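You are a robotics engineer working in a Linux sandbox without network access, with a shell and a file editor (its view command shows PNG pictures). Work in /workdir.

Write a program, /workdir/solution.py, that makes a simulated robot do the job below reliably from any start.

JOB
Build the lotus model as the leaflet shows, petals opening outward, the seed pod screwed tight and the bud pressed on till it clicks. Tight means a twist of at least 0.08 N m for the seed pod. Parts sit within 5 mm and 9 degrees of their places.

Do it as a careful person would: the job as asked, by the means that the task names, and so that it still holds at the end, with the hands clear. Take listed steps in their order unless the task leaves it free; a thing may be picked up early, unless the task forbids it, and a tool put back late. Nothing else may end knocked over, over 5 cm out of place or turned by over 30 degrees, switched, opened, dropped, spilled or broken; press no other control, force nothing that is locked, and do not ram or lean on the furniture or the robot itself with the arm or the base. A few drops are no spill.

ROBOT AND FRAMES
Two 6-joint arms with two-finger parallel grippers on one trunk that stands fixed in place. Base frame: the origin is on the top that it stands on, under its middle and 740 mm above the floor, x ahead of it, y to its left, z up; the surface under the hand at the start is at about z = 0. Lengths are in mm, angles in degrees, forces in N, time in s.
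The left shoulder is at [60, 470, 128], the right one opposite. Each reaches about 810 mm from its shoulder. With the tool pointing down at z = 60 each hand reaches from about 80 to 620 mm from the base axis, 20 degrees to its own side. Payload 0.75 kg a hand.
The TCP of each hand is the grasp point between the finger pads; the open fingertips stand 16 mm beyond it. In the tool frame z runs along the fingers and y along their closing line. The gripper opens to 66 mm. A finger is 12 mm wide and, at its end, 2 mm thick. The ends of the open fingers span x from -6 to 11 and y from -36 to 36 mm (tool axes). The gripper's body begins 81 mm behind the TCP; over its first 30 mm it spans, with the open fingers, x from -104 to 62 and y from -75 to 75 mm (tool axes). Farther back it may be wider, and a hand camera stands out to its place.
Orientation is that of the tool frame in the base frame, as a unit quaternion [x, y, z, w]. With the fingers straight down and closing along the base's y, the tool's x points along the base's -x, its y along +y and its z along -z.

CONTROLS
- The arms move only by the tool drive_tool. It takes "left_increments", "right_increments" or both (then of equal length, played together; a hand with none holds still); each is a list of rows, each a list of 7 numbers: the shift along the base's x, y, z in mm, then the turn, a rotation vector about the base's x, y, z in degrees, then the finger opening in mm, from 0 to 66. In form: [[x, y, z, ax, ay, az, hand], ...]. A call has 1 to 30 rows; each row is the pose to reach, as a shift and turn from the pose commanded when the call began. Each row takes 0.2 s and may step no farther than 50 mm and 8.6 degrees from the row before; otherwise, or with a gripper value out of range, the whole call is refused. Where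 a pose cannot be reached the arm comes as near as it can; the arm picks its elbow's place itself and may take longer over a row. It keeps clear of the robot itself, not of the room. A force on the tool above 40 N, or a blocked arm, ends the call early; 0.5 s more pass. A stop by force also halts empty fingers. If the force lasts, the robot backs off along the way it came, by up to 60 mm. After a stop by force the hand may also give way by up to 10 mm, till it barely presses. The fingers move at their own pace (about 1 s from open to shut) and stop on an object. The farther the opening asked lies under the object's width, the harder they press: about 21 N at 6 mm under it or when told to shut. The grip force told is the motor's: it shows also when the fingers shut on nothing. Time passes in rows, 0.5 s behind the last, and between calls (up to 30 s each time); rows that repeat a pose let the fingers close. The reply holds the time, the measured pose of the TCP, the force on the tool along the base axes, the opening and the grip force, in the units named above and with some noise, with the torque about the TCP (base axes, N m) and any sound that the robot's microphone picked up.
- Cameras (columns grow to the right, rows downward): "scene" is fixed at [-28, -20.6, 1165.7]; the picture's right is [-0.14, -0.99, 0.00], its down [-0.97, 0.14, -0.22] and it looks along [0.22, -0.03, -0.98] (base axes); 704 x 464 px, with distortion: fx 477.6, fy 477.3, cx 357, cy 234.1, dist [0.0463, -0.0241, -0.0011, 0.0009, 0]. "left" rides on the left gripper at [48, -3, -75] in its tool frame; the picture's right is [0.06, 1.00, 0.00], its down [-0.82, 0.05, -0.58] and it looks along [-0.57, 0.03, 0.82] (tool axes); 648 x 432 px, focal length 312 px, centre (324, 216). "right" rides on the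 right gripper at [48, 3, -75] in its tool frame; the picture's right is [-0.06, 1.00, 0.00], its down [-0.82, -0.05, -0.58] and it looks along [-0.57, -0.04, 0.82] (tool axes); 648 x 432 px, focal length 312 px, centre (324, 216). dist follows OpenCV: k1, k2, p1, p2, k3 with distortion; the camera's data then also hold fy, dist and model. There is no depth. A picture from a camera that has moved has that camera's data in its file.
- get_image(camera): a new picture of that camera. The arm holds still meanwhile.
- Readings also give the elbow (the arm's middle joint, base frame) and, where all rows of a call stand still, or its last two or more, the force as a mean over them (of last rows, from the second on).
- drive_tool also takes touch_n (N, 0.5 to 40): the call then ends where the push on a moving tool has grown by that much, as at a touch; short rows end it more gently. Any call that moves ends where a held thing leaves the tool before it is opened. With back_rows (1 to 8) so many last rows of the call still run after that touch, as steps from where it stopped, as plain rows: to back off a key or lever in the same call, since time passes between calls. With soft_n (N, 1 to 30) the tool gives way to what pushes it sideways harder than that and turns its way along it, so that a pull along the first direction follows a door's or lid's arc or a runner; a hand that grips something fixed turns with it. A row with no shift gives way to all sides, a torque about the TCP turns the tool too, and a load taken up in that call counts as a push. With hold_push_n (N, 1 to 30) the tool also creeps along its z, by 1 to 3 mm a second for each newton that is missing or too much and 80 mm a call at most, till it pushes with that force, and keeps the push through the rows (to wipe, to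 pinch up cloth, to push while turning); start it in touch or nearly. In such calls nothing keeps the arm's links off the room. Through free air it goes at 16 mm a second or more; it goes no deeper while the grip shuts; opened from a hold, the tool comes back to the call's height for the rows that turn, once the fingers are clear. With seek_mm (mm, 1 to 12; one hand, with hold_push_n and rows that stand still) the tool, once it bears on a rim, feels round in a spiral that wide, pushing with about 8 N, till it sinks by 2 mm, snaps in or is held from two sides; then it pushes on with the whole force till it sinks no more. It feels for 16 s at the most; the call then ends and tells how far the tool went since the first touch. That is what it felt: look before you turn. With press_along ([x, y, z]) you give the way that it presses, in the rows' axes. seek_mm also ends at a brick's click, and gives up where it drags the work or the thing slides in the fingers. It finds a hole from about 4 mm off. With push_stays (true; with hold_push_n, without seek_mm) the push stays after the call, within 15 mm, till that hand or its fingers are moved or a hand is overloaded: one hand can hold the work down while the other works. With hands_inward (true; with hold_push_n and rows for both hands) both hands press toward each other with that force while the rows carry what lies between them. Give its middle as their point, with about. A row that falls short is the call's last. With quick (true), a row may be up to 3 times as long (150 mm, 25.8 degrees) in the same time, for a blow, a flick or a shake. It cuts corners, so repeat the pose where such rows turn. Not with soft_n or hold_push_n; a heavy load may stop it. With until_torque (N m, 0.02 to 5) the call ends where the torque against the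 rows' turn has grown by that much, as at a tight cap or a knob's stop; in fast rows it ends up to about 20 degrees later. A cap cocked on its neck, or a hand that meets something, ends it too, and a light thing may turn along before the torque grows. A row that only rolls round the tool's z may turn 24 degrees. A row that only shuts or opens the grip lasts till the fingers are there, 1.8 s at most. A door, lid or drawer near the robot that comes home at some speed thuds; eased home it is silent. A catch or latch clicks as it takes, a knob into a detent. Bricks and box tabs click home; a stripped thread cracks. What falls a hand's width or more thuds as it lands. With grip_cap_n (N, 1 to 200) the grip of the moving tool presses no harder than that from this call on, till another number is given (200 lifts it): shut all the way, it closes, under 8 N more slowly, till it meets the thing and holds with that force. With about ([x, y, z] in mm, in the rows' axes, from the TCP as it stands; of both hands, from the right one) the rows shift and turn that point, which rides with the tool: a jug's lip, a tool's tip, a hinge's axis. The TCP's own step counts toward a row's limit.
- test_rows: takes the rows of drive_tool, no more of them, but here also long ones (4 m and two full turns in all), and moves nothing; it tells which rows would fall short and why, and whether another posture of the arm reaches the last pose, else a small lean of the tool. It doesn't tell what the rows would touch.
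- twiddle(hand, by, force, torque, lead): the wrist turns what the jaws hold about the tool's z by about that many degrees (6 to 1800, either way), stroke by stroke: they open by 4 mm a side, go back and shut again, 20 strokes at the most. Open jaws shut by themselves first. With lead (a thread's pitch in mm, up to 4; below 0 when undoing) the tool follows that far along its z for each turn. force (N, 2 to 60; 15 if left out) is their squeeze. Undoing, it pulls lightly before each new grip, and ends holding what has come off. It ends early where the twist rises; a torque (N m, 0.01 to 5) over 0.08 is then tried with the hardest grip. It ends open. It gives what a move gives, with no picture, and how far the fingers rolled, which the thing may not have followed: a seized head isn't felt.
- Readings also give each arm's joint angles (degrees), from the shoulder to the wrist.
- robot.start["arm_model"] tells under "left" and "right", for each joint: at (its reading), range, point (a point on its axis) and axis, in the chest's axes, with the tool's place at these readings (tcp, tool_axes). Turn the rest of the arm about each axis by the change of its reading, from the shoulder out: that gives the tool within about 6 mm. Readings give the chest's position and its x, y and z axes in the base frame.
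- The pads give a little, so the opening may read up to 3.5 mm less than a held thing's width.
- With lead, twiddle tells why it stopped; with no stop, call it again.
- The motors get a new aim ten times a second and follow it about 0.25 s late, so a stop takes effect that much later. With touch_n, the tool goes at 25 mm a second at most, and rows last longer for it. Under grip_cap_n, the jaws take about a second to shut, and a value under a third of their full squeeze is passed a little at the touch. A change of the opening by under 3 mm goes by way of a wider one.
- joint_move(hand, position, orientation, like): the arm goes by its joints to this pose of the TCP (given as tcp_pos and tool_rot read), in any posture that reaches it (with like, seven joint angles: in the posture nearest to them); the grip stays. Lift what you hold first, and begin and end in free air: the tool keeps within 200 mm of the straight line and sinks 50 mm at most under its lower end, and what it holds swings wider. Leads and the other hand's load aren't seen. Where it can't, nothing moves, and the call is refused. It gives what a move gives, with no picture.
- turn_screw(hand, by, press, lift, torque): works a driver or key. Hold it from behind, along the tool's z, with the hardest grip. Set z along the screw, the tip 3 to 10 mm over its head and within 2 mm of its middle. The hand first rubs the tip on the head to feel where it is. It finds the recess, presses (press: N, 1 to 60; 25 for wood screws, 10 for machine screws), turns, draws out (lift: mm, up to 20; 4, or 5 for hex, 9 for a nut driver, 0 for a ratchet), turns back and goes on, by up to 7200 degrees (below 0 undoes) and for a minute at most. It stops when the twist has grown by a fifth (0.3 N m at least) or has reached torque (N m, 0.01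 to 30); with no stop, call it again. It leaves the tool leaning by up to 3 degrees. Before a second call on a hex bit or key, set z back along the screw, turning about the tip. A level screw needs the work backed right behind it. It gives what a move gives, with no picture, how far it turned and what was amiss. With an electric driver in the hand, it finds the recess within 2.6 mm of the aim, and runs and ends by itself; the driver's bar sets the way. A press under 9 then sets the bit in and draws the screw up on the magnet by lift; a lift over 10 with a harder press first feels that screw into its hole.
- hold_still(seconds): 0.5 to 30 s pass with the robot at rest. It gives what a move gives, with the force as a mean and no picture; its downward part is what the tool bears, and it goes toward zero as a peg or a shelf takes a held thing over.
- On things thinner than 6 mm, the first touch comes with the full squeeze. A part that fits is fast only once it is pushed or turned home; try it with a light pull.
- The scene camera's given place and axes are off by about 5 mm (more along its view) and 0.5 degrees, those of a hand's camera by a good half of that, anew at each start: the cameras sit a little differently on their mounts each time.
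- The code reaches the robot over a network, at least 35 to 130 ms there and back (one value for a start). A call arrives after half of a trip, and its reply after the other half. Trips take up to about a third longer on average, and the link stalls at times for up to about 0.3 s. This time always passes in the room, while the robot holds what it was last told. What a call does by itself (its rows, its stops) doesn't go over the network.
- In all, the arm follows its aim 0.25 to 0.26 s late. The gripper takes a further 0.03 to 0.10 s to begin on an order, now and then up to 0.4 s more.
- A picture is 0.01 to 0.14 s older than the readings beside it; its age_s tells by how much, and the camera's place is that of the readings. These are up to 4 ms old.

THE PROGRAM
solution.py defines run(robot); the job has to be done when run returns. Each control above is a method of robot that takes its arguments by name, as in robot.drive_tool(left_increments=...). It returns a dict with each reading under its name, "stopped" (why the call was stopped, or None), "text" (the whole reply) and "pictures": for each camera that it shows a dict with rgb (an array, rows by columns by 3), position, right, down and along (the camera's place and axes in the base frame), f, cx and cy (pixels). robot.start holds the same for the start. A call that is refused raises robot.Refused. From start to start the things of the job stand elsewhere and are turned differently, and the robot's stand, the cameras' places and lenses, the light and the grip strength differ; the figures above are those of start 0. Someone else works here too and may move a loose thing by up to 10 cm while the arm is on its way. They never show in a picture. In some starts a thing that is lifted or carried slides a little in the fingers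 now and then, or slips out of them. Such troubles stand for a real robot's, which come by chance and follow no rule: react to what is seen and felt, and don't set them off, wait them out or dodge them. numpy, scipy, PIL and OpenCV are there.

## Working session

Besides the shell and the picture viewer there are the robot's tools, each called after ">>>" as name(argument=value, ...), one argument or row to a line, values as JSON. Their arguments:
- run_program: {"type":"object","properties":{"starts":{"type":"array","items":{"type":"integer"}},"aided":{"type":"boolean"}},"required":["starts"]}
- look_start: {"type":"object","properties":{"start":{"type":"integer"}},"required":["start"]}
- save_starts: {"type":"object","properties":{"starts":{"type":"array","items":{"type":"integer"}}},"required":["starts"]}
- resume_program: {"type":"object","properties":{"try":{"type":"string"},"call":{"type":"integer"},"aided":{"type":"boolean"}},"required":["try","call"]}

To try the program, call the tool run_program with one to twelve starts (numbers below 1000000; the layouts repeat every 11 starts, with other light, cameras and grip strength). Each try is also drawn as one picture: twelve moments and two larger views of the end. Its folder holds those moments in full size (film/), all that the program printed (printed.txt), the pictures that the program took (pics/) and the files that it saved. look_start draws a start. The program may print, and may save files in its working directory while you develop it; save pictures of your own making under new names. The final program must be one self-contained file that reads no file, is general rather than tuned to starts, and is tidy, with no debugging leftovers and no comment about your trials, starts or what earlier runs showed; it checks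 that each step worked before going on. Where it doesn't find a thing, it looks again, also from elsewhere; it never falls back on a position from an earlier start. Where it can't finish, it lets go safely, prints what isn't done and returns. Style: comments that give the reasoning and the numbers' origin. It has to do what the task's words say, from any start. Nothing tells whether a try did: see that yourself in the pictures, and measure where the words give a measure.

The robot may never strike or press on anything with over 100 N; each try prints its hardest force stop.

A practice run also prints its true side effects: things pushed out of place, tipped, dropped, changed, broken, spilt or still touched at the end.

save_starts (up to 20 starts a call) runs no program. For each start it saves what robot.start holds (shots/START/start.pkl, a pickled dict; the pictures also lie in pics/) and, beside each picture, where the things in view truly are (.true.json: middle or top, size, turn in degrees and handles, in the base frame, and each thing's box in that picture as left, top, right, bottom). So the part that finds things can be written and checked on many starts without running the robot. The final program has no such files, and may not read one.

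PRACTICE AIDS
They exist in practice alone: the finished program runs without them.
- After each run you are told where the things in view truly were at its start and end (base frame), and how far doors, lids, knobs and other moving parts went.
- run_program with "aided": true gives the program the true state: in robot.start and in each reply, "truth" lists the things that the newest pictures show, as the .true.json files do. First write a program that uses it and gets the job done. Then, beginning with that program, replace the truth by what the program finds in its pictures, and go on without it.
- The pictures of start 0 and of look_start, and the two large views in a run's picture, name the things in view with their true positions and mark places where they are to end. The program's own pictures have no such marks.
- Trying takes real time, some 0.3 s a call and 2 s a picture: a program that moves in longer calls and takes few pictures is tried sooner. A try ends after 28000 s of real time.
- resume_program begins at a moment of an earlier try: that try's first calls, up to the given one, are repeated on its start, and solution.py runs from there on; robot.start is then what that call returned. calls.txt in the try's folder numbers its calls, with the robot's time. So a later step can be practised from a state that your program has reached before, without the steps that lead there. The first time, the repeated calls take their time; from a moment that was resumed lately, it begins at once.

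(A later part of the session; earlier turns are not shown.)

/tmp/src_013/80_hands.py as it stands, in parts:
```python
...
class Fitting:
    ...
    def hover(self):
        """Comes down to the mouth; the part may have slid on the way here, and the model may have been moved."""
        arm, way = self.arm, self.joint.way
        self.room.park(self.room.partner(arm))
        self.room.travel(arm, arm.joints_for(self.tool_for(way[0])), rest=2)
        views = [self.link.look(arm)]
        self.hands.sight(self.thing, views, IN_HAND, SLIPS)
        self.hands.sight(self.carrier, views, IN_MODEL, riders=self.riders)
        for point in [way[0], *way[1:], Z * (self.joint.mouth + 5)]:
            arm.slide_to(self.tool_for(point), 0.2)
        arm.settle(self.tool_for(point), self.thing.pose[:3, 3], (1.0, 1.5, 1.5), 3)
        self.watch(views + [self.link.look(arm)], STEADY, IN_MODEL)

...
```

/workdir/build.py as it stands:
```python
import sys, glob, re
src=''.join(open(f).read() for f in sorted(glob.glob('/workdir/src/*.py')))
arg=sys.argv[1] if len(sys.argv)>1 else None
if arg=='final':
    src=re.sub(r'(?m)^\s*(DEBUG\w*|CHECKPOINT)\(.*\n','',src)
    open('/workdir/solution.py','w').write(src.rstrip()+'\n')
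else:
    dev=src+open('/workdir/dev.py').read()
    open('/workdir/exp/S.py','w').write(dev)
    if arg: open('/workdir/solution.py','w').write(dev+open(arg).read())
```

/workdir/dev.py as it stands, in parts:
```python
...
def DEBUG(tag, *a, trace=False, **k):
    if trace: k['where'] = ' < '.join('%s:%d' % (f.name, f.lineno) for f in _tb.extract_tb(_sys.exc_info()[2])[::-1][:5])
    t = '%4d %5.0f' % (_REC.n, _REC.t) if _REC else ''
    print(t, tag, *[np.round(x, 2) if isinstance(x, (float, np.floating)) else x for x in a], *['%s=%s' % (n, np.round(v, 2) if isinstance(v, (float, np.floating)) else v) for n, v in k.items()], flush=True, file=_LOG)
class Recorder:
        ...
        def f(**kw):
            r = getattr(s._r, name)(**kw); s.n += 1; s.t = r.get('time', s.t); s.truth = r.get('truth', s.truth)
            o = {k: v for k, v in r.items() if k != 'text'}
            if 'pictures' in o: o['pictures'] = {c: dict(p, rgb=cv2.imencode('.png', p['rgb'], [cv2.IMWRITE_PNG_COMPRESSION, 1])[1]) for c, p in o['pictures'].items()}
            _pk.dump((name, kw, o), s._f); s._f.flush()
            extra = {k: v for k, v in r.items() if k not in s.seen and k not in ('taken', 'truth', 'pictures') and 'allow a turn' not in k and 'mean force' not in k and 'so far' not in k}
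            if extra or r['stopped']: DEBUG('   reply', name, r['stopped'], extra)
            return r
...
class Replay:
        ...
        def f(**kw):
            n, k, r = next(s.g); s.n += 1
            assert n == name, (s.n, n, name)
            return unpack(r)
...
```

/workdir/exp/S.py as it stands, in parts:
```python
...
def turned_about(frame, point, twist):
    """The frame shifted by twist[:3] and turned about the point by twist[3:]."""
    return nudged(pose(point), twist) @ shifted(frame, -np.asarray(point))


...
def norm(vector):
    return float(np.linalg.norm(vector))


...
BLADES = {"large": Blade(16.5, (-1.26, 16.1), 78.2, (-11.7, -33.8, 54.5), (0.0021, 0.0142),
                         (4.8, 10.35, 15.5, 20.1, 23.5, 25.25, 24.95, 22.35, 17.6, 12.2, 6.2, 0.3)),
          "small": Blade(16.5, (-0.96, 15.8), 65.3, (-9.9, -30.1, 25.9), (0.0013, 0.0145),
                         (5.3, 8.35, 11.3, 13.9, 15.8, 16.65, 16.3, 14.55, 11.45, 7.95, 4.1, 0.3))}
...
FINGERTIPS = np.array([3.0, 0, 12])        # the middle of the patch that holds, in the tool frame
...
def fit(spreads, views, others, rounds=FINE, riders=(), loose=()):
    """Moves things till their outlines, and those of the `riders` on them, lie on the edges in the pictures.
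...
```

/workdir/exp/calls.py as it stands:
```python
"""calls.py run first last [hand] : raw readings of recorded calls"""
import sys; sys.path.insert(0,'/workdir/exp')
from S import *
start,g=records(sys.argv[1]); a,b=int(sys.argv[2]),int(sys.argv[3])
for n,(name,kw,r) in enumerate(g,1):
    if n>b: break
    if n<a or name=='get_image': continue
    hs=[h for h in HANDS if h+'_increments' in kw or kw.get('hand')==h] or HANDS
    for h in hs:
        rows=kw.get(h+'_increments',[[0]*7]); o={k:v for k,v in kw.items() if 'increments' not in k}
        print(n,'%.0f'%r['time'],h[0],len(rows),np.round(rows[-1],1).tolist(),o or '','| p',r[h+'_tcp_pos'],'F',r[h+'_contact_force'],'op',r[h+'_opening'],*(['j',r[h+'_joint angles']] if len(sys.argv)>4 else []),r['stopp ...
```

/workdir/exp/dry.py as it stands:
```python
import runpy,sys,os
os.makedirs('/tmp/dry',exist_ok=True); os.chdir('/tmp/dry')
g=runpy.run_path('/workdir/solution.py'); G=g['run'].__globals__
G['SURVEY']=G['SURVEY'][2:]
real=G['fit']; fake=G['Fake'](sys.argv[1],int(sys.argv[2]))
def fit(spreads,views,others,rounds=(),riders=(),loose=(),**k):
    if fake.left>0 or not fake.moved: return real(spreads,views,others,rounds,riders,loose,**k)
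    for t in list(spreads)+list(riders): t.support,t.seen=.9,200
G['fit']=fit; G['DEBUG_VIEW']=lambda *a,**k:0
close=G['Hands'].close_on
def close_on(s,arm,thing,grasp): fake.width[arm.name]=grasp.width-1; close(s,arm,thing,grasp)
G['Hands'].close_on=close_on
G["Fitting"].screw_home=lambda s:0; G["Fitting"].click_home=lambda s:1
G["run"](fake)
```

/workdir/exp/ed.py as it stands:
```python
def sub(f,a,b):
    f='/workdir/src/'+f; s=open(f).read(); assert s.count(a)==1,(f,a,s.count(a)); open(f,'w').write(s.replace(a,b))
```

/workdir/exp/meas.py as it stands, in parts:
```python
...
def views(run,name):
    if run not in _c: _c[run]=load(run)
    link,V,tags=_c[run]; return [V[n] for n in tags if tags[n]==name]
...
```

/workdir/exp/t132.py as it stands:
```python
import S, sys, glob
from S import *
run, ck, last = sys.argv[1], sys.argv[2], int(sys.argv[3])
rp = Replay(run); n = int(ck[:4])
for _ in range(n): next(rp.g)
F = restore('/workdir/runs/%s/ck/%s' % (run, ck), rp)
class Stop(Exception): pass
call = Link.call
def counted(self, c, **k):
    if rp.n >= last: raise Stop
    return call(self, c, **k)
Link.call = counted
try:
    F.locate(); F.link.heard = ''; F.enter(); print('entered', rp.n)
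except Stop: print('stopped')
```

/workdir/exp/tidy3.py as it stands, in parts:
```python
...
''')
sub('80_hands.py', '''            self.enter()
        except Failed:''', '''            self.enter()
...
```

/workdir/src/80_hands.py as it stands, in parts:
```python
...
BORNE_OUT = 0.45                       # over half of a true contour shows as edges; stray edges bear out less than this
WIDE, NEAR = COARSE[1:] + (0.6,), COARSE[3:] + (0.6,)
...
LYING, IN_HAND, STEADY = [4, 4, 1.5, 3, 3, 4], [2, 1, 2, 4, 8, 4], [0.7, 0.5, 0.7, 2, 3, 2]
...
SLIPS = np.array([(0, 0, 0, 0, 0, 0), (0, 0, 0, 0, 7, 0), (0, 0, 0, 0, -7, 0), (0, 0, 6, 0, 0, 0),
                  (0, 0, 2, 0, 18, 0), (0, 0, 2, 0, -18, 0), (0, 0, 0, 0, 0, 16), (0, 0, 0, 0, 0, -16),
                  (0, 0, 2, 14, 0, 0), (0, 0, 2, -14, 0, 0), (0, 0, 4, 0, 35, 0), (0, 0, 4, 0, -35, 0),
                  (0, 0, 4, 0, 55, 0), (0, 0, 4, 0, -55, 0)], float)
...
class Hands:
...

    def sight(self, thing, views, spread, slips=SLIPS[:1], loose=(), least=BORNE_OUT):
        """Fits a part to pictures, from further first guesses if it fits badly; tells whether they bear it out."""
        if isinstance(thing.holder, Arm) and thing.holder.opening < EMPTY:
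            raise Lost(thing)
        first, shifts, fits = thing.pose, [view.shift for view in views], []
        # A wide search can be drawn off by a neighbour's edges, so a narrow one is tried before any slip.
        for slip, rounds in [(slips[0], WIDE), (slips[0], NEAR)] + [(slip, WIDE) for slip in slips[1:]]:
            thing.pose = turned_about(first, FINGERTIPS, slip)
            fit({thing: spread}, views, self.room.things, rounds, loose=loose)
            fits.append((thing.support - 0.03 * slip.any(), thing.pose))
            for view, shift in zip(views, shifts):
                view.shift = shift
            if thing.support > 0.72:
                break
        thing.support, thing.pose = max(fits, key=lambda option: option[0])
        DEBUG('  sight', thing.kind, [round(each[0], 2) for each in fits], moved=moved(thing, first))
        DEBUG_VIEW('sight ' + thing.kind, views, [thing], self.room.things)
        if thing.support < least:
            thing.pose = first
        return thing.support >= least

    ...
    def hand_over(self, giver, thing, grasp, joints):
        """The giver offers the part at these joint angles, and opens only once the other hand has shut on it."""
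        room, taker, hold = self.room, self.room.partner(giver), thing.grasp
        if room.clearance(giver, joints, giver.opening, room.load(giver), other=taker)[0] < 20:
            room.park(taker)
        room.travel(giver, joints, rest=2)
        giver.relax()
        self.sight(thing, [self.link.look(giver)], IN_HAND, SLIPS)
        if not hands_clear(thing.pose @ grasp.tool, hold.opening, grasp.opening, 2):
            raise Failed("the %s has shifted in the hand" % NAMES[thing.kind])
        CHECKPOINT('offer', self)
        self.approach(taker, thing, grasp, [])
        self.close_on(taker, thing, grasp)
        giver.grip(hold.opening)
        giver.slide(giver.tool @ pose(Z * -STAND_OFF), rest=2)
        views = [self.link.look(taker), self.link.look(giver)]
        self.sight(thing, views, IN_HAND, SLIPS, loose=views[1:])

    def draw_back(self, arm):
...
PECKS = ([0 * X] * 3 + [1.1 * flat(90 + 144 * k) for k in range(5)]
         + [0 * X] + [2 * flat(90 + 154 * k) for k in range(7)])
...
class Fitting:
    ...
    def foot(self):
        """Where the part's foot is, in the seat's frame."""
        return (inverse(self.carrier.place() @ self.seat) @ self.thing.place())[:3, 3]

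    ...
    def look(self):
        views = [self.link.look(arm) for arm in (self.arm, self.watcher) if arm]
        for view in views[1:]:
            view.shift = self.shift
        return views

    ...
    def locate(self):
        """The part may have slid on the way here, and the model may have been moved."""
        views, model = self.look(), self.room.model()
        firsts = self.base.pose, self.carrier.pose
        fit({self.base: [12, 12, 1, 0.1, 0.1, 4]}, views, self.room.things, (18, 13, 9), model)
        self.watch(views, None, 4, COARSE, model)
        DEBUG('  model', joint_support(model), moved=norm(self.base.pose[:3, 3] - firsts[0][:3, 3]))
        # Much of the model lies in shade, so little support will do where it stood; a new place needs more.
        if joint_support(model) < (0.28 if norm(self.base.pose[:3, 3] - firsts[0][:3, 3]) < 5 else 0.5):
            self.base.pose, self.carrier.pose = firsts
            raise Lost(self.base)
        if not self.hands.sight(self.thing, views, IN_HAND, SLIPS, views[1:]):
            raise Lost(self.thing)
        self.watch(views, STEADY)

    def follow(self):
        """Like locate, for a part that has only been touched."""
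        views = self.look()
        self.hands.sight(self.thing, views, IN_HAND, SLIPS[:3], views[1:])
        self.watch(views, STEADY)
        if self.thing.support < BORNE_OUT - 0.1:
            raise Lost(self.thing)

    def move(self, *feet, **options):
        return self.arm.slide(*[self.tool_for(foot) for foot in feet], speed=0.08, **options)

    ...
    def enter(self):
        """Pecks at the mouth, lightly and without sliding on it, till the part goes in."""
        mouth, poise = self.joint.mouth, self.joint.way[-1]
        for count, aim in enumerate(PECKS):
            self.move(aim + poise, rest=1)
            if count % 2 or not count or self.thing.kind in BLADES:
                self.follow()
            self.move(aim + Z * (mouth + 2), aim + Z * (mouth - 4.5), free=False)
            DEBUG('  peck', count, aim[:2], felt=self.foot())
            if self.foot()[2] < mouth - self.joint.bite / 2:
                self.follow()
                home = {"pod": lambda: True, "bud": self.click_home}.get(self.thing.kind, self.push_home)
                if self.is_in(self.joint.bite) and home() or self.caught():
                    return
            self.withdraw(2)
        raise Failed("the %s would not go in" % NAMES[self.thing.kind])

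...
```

```bash
cd /workdir/exp; export OMP_NUM_THREADS=1 OPENBLAS_NUM_THREADS=1; cat > e_tmp.py <<'EOF'
from ed import sub
sub('80_hands.py', '''        first, shifts, fits = thing.pose, [view.shift for view in views], []
        # A wide search can be drawn off by a neighbour's edges, so a narrow one is tried before any slip.
        for slip, rounds in [(slips[0], WIDE), (slips[0], NEAR)] + [(slip, WIDE) for slip in slips[1:]]:
            thing.pose = turned_about(first, FINGERTIPS, slip)
            fit({thing: spread}, views, self.room.things, rounds, loose=loose)
            fits.append((thing.support - 0.03 * slip.any(), thing.pose))
            for view, shift in zip(views, shifts):
                view.shift = shift
            if thing.support > 0.72:
                break
        thing.support, thing.pose = max(fits, key=lambda option: option[0])
''', '''        first, last, shift, fits = thing.pose, views[-1], views[-1].shift, []       # only the last view is ever loose
        # A wide search can be drawn off by a neighbour's edges, so a narrow one is tried before any slip.
        for slip, rounds in [(slips[0], WIDE), (slips[0], NEAR)] + [(slip, WIDE) for slip in slips[1:]]:
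            thing.pose, last.shift = turned_about(first, FINGERTIPS, slip), shift
            fit({thing: spread}, views, self.room.things, rounds, loose=views[1:])
            fits.append((thing.support - 0.03 * slip.any(), thing.pose, last.shift))
            if thing.support > 0.72:
                break
        thing.support, thing.pose, last.shift = max(fits, key=lambda option: option[0])
''')
sub('80_hands.py', '''    def sight(self, thing, views, spread, slips=SLIPS[:1], loose=(), least=BORNE_OUT):
        """Fits a part to pictures, from further first guesses if it fits badly; tells whether they bear it out."""
''', '''    def sight(self, thing, views, spread, slips=SLIPS[:1], least=BORNE_OUT):
        """Fits a part to a hand's picture and maybe the other hand's; tells whether they bear it out.

        Where it fits badly, further first guesses are tried.
        """
''')
sub('80_hands.py', 'views[-1].shift, []       # only the last view is ever loose', 'views[-1].shift, []')
sub('80_hands.py', '''        views = [self.link.look(taker), self.link.look(giver)]
        self.sight(thing, views, IN_HAND, SLIPS, loose=views[1:])
''', '''        self.sight(thing, [self.link.look(taker), self.link.look(giver)], IN_HAND, SLIPS)
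''')
sub('80_hands.py', 'self.hands.sight(self.thing, views, IN_HAND, SLIPS, views[1:])', 'self.hands.sight(self.thing, views, IN_HAND, SLIPS)')
sub('80_hands.py', 'self.hands.sight(self.thing, views, IN_HAND, SLIPS[:3], views[1:])', 'self.hands.sight(self.thing, views, IN_HAND, SLIPS[:3])')
sub('80_hands.py', '''            self.move(aim + poise, rest=1)
            if count % 2 or not count or self.thing.kind in BLADES:
                self.follow()
''', '''            # A peck that misses swivels the part in the fingers, which takes a long part's foot well aside.
            for _ in range(3):
                self.move(aim + poise, rest=1)
                self.follow()
                if norm((self.foot() - aim - poise)[:2]) < 3:
                    break
''')
EOF
python3 e_tmp.py; cd ..; grep -n "sight(" src/*.py | cut -c1-170; python3 build.py; cd exp;  python3 t132.py 027_start132 0175_hover.ck 184 2>&1 | sed 's/np.float64//g' | cut -c1-200 | tail -4; sed -n '/def enter/,/def withdraw/p' ../src/80_hands.py; sed -n '/^class Joint/,/^JOINTS/p' ../src/*.py
```

```text
src/80_hands.py:31:    def sight(self, thing, views, spread, slips=SLIPS[:1], least=BORNE_OUT):
src/80_hands.py:70:            seen = self.sight(thing, views, [2.5] * 3 + [6] * 3, SLIPS)
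src/80_hands.py:72:            seen = self.sight(thing, views, [2.5] * 3 + [2] * 3 if thing.holder else LYING, least=0.35)
src/80_hands.py:112:        self.sight(thing, [self.link.look(arm)], IN_HAND, SLIPS)
src/80_hands.py:130:        self.sight(thing, [self.link.look(giver)], IN_HAND, SLIPS)
src/80_hands.py:138:        self.sight(thing, [self.link.look(taker), self.link.look(giver)], IN_HAND, SLIPS)
src/80_hands.py:273:        if not self.hands.sight(self.thing, views, IN_HAND, SLIPS):
src/80_hands.py:280:        self.hands.sight(self.thing, views, IN_HAND, SLIPS[:3])
   peck 0 [0. 0.] felt=[-0.46  0.59  6.25]
   sight pod [(0.53), (0.85)] moved=[-0.2 -0.1 -0.4  0.7 -0.5  0. ]
   watch 0.84 0.85 0.83 foot=[-0.34  0.07  6.5 ] held=[ 0.  -0.  -0.  -0.4  0.3 -0.6] base=[-0.1 -0.3  0.2 -0. ] shift=[-0.3  0.2 -0.3]
entered 183
    def enter(self):
        """Pecks at the mouth, lightly and without sliding on it, till the part goes in."""
        mouth, poise = self.joint.mouth, self.joint.way[-1]
        for count, aim in enumerate(PECKS):
            # A peck that misses swivels the part in the fingers, which takes a long part's foot well aside.
            for _ in range(3):
                self.move(aim + poise, rest=1)
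                self.follow()
                if norm((self.foot() - aim - poise)[:2]) < 3:
                    break
            self.move(aim + Z * (mouth + 2), aim + Z * (mouth - 4.5), free=False)
            DEBUG('  peck', count, aim[:2], felt=self.foot())
            if self.foot()[2] < mouth - self.joint.bite / 2:
                self.follow()
                home = {"pod": lambda: True, "bud": self.click_home}.get(self.thing.kind, self.push_home)
                if self.is_in(self.joint.bite) and home() or self.caught():
                    return
            self.withdraw(2)
        raise Failed("the %s would not go in" % NAMES[self.thing.kind])

    def withdraw(self, height):
class Joint:
    """How a part goes into the model: what carries it, its seats there, and the way that its foot takes.

    `mouth` is the foot's height above the seat where it enters, and `bite` the depth from which it is surely in.
    The way's points are given from the mouth, and kept in the seat's frame.
    """

    def __init__(self, carrier, seats, mouth, way=((0, 0, 24), (0, 0, 6)), bite=2.2):
        self.carrier, self.seats, self.mouth, self.bite = carrier, seats, mouth, bite
        self.way = [np.add(point, Z * mouth) for point in way]


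HOLE_DEPTH, SLOT_DEPTH = 19.6, 12      # as far as the parts go in
IN_HOLE = {kind: pose((*at, BASE_TOP - HOLE_DEPTH)) for kind, at in HOLES.items()}
IN_SLOTS = {kind: [slot @ pose(Z * -SLOT_DEPTH) for slot in slots] for kind, slots in SLOTS.items()}
JOINTS = {"leaf": Joint("base", [IN_HOLE["leaf"]], HOLE_DEPTH, bite=3),
```

```bash
cd /workdir; awk '$1>=895 && $1<=945' runs/027_start127/log.txt | sed 's/np.float64//g' | cut -c1-220; cd exp; python3 calls.py 027_start127 905 930 j | cut -c1-230
```

```text
 896  1594   sight small [(0.94)] moved=[ 0.2 -0.2 -0.9 -0.3  0.  -0.2]
 902  1602   at grasp 0.81 [ 0.54  1.13  0.36 -0.1   0.19  0.02]
 904  1604   gripped flat 1 15 opening=2.9 width=3
 908  1607   sight small [(0.85)] moved=[ 0.1 -0.3  0.3  1.5  0.1 -1. ]
 908  1607 next right fit=0.18 relay=inf grasp=None at=None
 911  1619 lookout [-41.72   9.92  89.2  -33.72  57.67  59.63] drag=[0. 0. 0.]
 915  1624   watch 0.60 0.15 foot=[11.65 -1.46 39.07] held=[-1.   0.3 -0.2 -0.3 -0.8  0. ] base=[-1.  -2.   0.6  0. ] shift=[ 0.   0.4 -0.5]
 915  1624   model 0.52 moved=2.23
 915  1624   sight small [(0.86)] moved=[ 0.8 -1.   0.5  0.4  0.3  0.2]
 915  1624   watch 0.86 0.68 0.13 foot=[13.29 -2.58 38.26] held=[-0. -0.  0.  0.  0.  0.] base=[-0.2  0.5 -0.2  0. ] shift=[ 0.1 -1.1 -0.5]
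 918  1630   sight small [(0.83)] moved=[-0.   0.3  0.3 -0.1 -0.  -0.1]
 918  1630   watch 0.83 0.65 0.14 foot=[ 3.79  0.4  18.51] held=[-0.1 -0.   0.1 -0.   0.   0.1] base=[-0.1  0.1 -0.2  0. ] shift=[ 0.3 -1.2 -0.3]
 919  1632   peck 0 [0. 0.] felt=[-0.14  0.13 10.57]
 921  1632   sight small [(0.63), (0.61), (0.62)] moved=[-1.3 -0.3  2.4  1.3  2.9  1.3]
 921  1632   watch 0.63 0.62 0.14 foot=[ 0.74 -2.84  9.17] held=[ 0.8  0.  -0.8  0.2  0.5 -0.1] base=[-0.   0.4 -0.2 -0.1] shift=[-0.2 -1.8 -0.3]
 924  1636   sight small [(0.77)] moved=[ 0.5  0.2 -1.8 -1.4 -3.7 -1.2]
 924  1636   watch 0.79 0.64 0.15 foot=[0.48 1.73 2.11] held=[-0.2 -0.  -0.   0.1 -0.7 -0. ] base=[-0.1  0.4 -0.   0. ] shift=[ 0.1 -1.6 -0.1]
 924  1636   fitting failed where=lean_on:335 < push_home:2257 < enter:2239 < run:2339
 927  1645 TROUBLE the right arm is at the end of its range where=lean_on:335 < push_home:2257 < enter:2239 < run:2339 < mount:2568
 931  1649 next right fit=0.23 relay=inf grasp=None at=None
 933  1653 lookout [-41.26   9.69  89.58 -33.94  57.8   60.17] drag=[0. 0. 0.]
 937  1659   watch 0.74 0.13 foot=[10.23  3.05 41.13] held=[ 0.9 -0.2  0.2  0.4  1.1  0.3] base=[ 0.   2.5 -0.2 -0.3] shift=[ 0.2 -0.6 -0.5]
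 937  1659   model 0.54 moved=0.57
 937  1659   sight small [(0.87)] moved=[-0.1 -0.2  0.4 -0.2  1.1  0. ]
 937  1659   watch 0.87 0.74 0.12 foot=[10.46  2.06 41.1 ] held=[ 0.1  0.  -0.2  0.  -0.   0.1] base=[ 0.1 -0.  -0.1 -0. ] shift=[ 0.2 -1.  -0.3]
 940  1666   sight small [(0.83)] moved=[ 0.   0.1 -0.2  0.  -0.2 -0.1]
 940  1666   watch 0.84 0.71 0.14 foot=[ 3.58  0.11 18.63] held=[-0.1 -0.   0.1  0.   0.1  0. ] base=[0.1 0.2 0.  0. ] shift=[ 0.  -0.8 -0.2]
 941  1668   peck 0 [0. 0.] felt=[-0.02 -0.45  6.64]
 943  1668   sight small [(0.86)] moved=[ 0.4  0.1 -0.3  0.   0.   0.1]
 943  1668   watch 0.84 0.62 0.14 foot=[ 0.06 -0.04  6.79] held=[-0.1 -0.   0.2 -0.  -0.   0. ] base=[-0.   0.  -0.1  0. ] shift=[ 0.3 -0.9 -0.1]
905 1605 l 2 [0.0, 0.0, 0.0, 0.0, 0.0, 0.0, 45.0]  | p [212.8, 104.3, 149.2] F [1.5, -1.6, -1.8] op 45.0 j [46.7, 14.3, 0.0, 98.5, 44.6, 84.4, 91.8]   
906 1607 l 8 [31.4, 19.7, 40.0, -0.3, -1.1, 0.2, 45.0]  | p [243.6, 122.3, 182.5] F [-0.7, 0.0, -4.7] op 45.0 j [41.9, 13.7, 0.0, 92.6, 43.0, 92.0, 93.3]   
909 1611 l 13 [48.7, 340.3, 106.0, 4.7, -47.1, -51.7, 45.0]  | p [298.7, 459.5, 299.6] F [5.9, -0.9, 3.8] op 45.0 j [3.5, -21.0, 0.0, 97.5, -1.2, 103.7, 5.3]   
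910 1616 r 14 [227.1, -232.1, 372.1, 35.3, 27.1, -76.1, 0.0]  | p [442.3, -136.2, 523.6] F [-0.7, -0.5, -6.7] op 3.0 j [43.2, 8.1, 0.0, 41.3, -5.7, 67.1, -1.8]   
911 1619 r 13 [-48.1, 104.9, -355.8, -27.4, 51.5, 27.8, 0.0]  | p [390.4, -46.4, 188.9] F [0.8, 1.0, 2.0] op 3.3 j [44.3, 32.1, 0.0, 53.5, 21.5, 87.3, -15.7]   
912 1623 l 16 [70.2, -392.5, -86.9, -31.1, -30.2, -87.9, 66.0]  | p [362.9, 75.4, 209.5] F [-5.4, 5.7, -2.4] op 66.1 j [41.5, 9.8, 0.0, 89.6, 34.0, 57.7, -59.8]   
913 1624 l 3 [-1.3, 5.1, 5.5, -0.2, -0.3, 0.2, 66.0]  | p [362.6, 74.8, 208.9] F [0.6, -1.3, -1.1] op 66.1 j [41.6, 9.9, 0.0, 89.4, 34.0, 57.7, -59.8]   
913 1624 r 3 [2.9, -2.0, 12.3, 0.9, -1.1, -0.6, 0.0]  | p [389.4, -46.4, 186.6] F [-3.5, -3.8, -2.6] op 2.9 j [44.3, 32.3, 0.0, 53.6, 21.4, 87.6, -15.8]   
916 1630 r 10 [-9.2, 7.2, -13.2, 1.0, -0.3, 0.9, 0.0]  | p [382.8, -40.0, 166.6] F [11.1, 10.8, 2.7] op 2.9 j [45.2, 31.9, 0.0, 58.1, 21.8, 83.2, -16.7]   
919 1632 r 6 [-2.4, 1.5, -11.1, -0.1, -0.0, 0.2, 0.0]  | p [379.2, -38.5, 158.6] F [6.8, 6.8, 2.1] op 2.9 j [45.5, 31.6, 0.0, 60.3, 22.2, 81.4, -17.9]   
922 1636 r 11 [1.5, -2.5, -7.7, 4.0, -0.7, 0.0, 0.0]  | p [379.0, -39.5, 148.8] F [9.1, 9.0, 1.9] op 2.9 j [44.7, 29.6, 0.0, 66.5, 25.1, 75.5, -21.8]   
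925 1638 r 6 [0.5, -0.1, 19.3, -0.1, -0.3, -0.0, 0.0]  | p [379.3, -39.7, 161.9] F [-1.5, -1.3, -5.6] op 2.9 j [44.6, 29.5, 0.0, 64.0, 24.8, 78.1, -21.0]   
926 1642 r 13 [5.9, 2.8, -6.9, -4.8, 2.6, 0.7, 0.0]  | p [384.8, -39.0, 175.8] F [-10.0, -9.5, -5.0] op 2.9 j [44.8, 33.0, 0.0, 54.8, 22.9, 86.0, -17.6]   
927 1645 r 13 [5.0, 0.2, 11.9, -2.5, 0.7, 0.0, 0.0]  | p [390.6, -37.8, 187.6] F [-10.9, -11.0, -5.9] op 2.9 j [44.8, 37.0, 0.0, 45.1, 21.6, 93.3, -14.9]   
928 1646 l 1 [0.3, 0.2, 0.9, -0.0, -0.0, -0.1, 66.0]  | p [363.2, 75.7, 210.4] F [-0.5, 0.1, -1.5] op 66.1 j [41.5, 9.8, 0.0, 89.4, 34.0, 57.9, -59.8]   
929 1647 l 2 [0.0, 0.0, 0.0, 0.0, 0.0, 0.0, 66.0] {'grip_cap_n': 200} | p [363.3, 75.7, 210.6] F [-0.8, 1.4, -1.7] op 66.1 j [41.5, 9.8, 0.0, 89.4, 34.0, 57.9, -59.8]   
930 1648 r 1 [-0.2, -1.0, 9.2, 1.0, -0.7, 0.2, 0.0]  | p [391.1, -38.0, 188.5] F [4.2, 3.6, 1.7] op 2.9 j [44.8, 37.0, 0.0, 44.9, 21.5, 93.5, -14.7]   
```

```bash
cd /workdir; export OMP_NUM_THREADS=1 OPENBLAS_NUM_THREADS=1; python3 build.py final; python3 exp/lint.py; awk 'length>120' solution.py; grep -n "count" solution.py | sed -n '1,200p' | grep -i "pecks"; python3 build.py exp/full.py; cp solution.py exp/sol028.py; cd exp; timeout 400 python3 dry.py 009_start11 63 2>&1 | tail -3
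```

```text
unused global run
unused local enter count 2212
undefined []
words {'run', 'runs'}
2215:        for count, aim in enumerate(PECKS):
Not done: the bud is pressed on but was not heard to click.
```

```bash
cd /workdir/exp; export OMP_NUM_THREADS=1 OPENBLAS_NUM_THREADS=1; cat > e_tmp.py <<'EOF'
from ed import sub
sub('80_hands.py', 'for count, aim in enumerate(PECKS):', 'for aim in PECKS:')
sub('80_hands.py', "DEBUG('  peck', count, aim[:2], felt=self.foot())", "DEBUG_PECK(self, aim)")
EOF
python3 e_tmp.py; cd ..; cat >> dev.py <<'EOF'
def DEBUG_PECK(f, aim):
    f.n = getattr(f, 'n', -1) + 1; DEBUG('  peck', f.n, aim[:2], felt=f.foot())
EOF
python3 build.py final; python3 exp/lint.py; awk 'length>120' solution.py; python3 build.py exp/full.py; cp solution.py exp/sol028.py; cd exp; python3 t132.py 027_start132 0175_hover.ck 184 2>&1 | tail -4 | cut -c1-150
```

```text
unused global run
undefined []
words {'run', 'runs'}
   peck 0 [0. 0.] felt=[-0.46  0.59  6.25]
   sight pod [np.float64(0.53), np.float64(0.85)] moved=[-0.2 -0.1 -0.4  0.7 -0.5  0. ]
   watch 0.84 0.85 0.83 foot=[-0.34  0.07  6.5 ] held=[ 0.  -0.  -0.  -0.4  0.3 -0.6] base=[-0.1 -0.3  0.2 -0. ] shift=[-0.3  0.2 -0.3]
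entered 183
```

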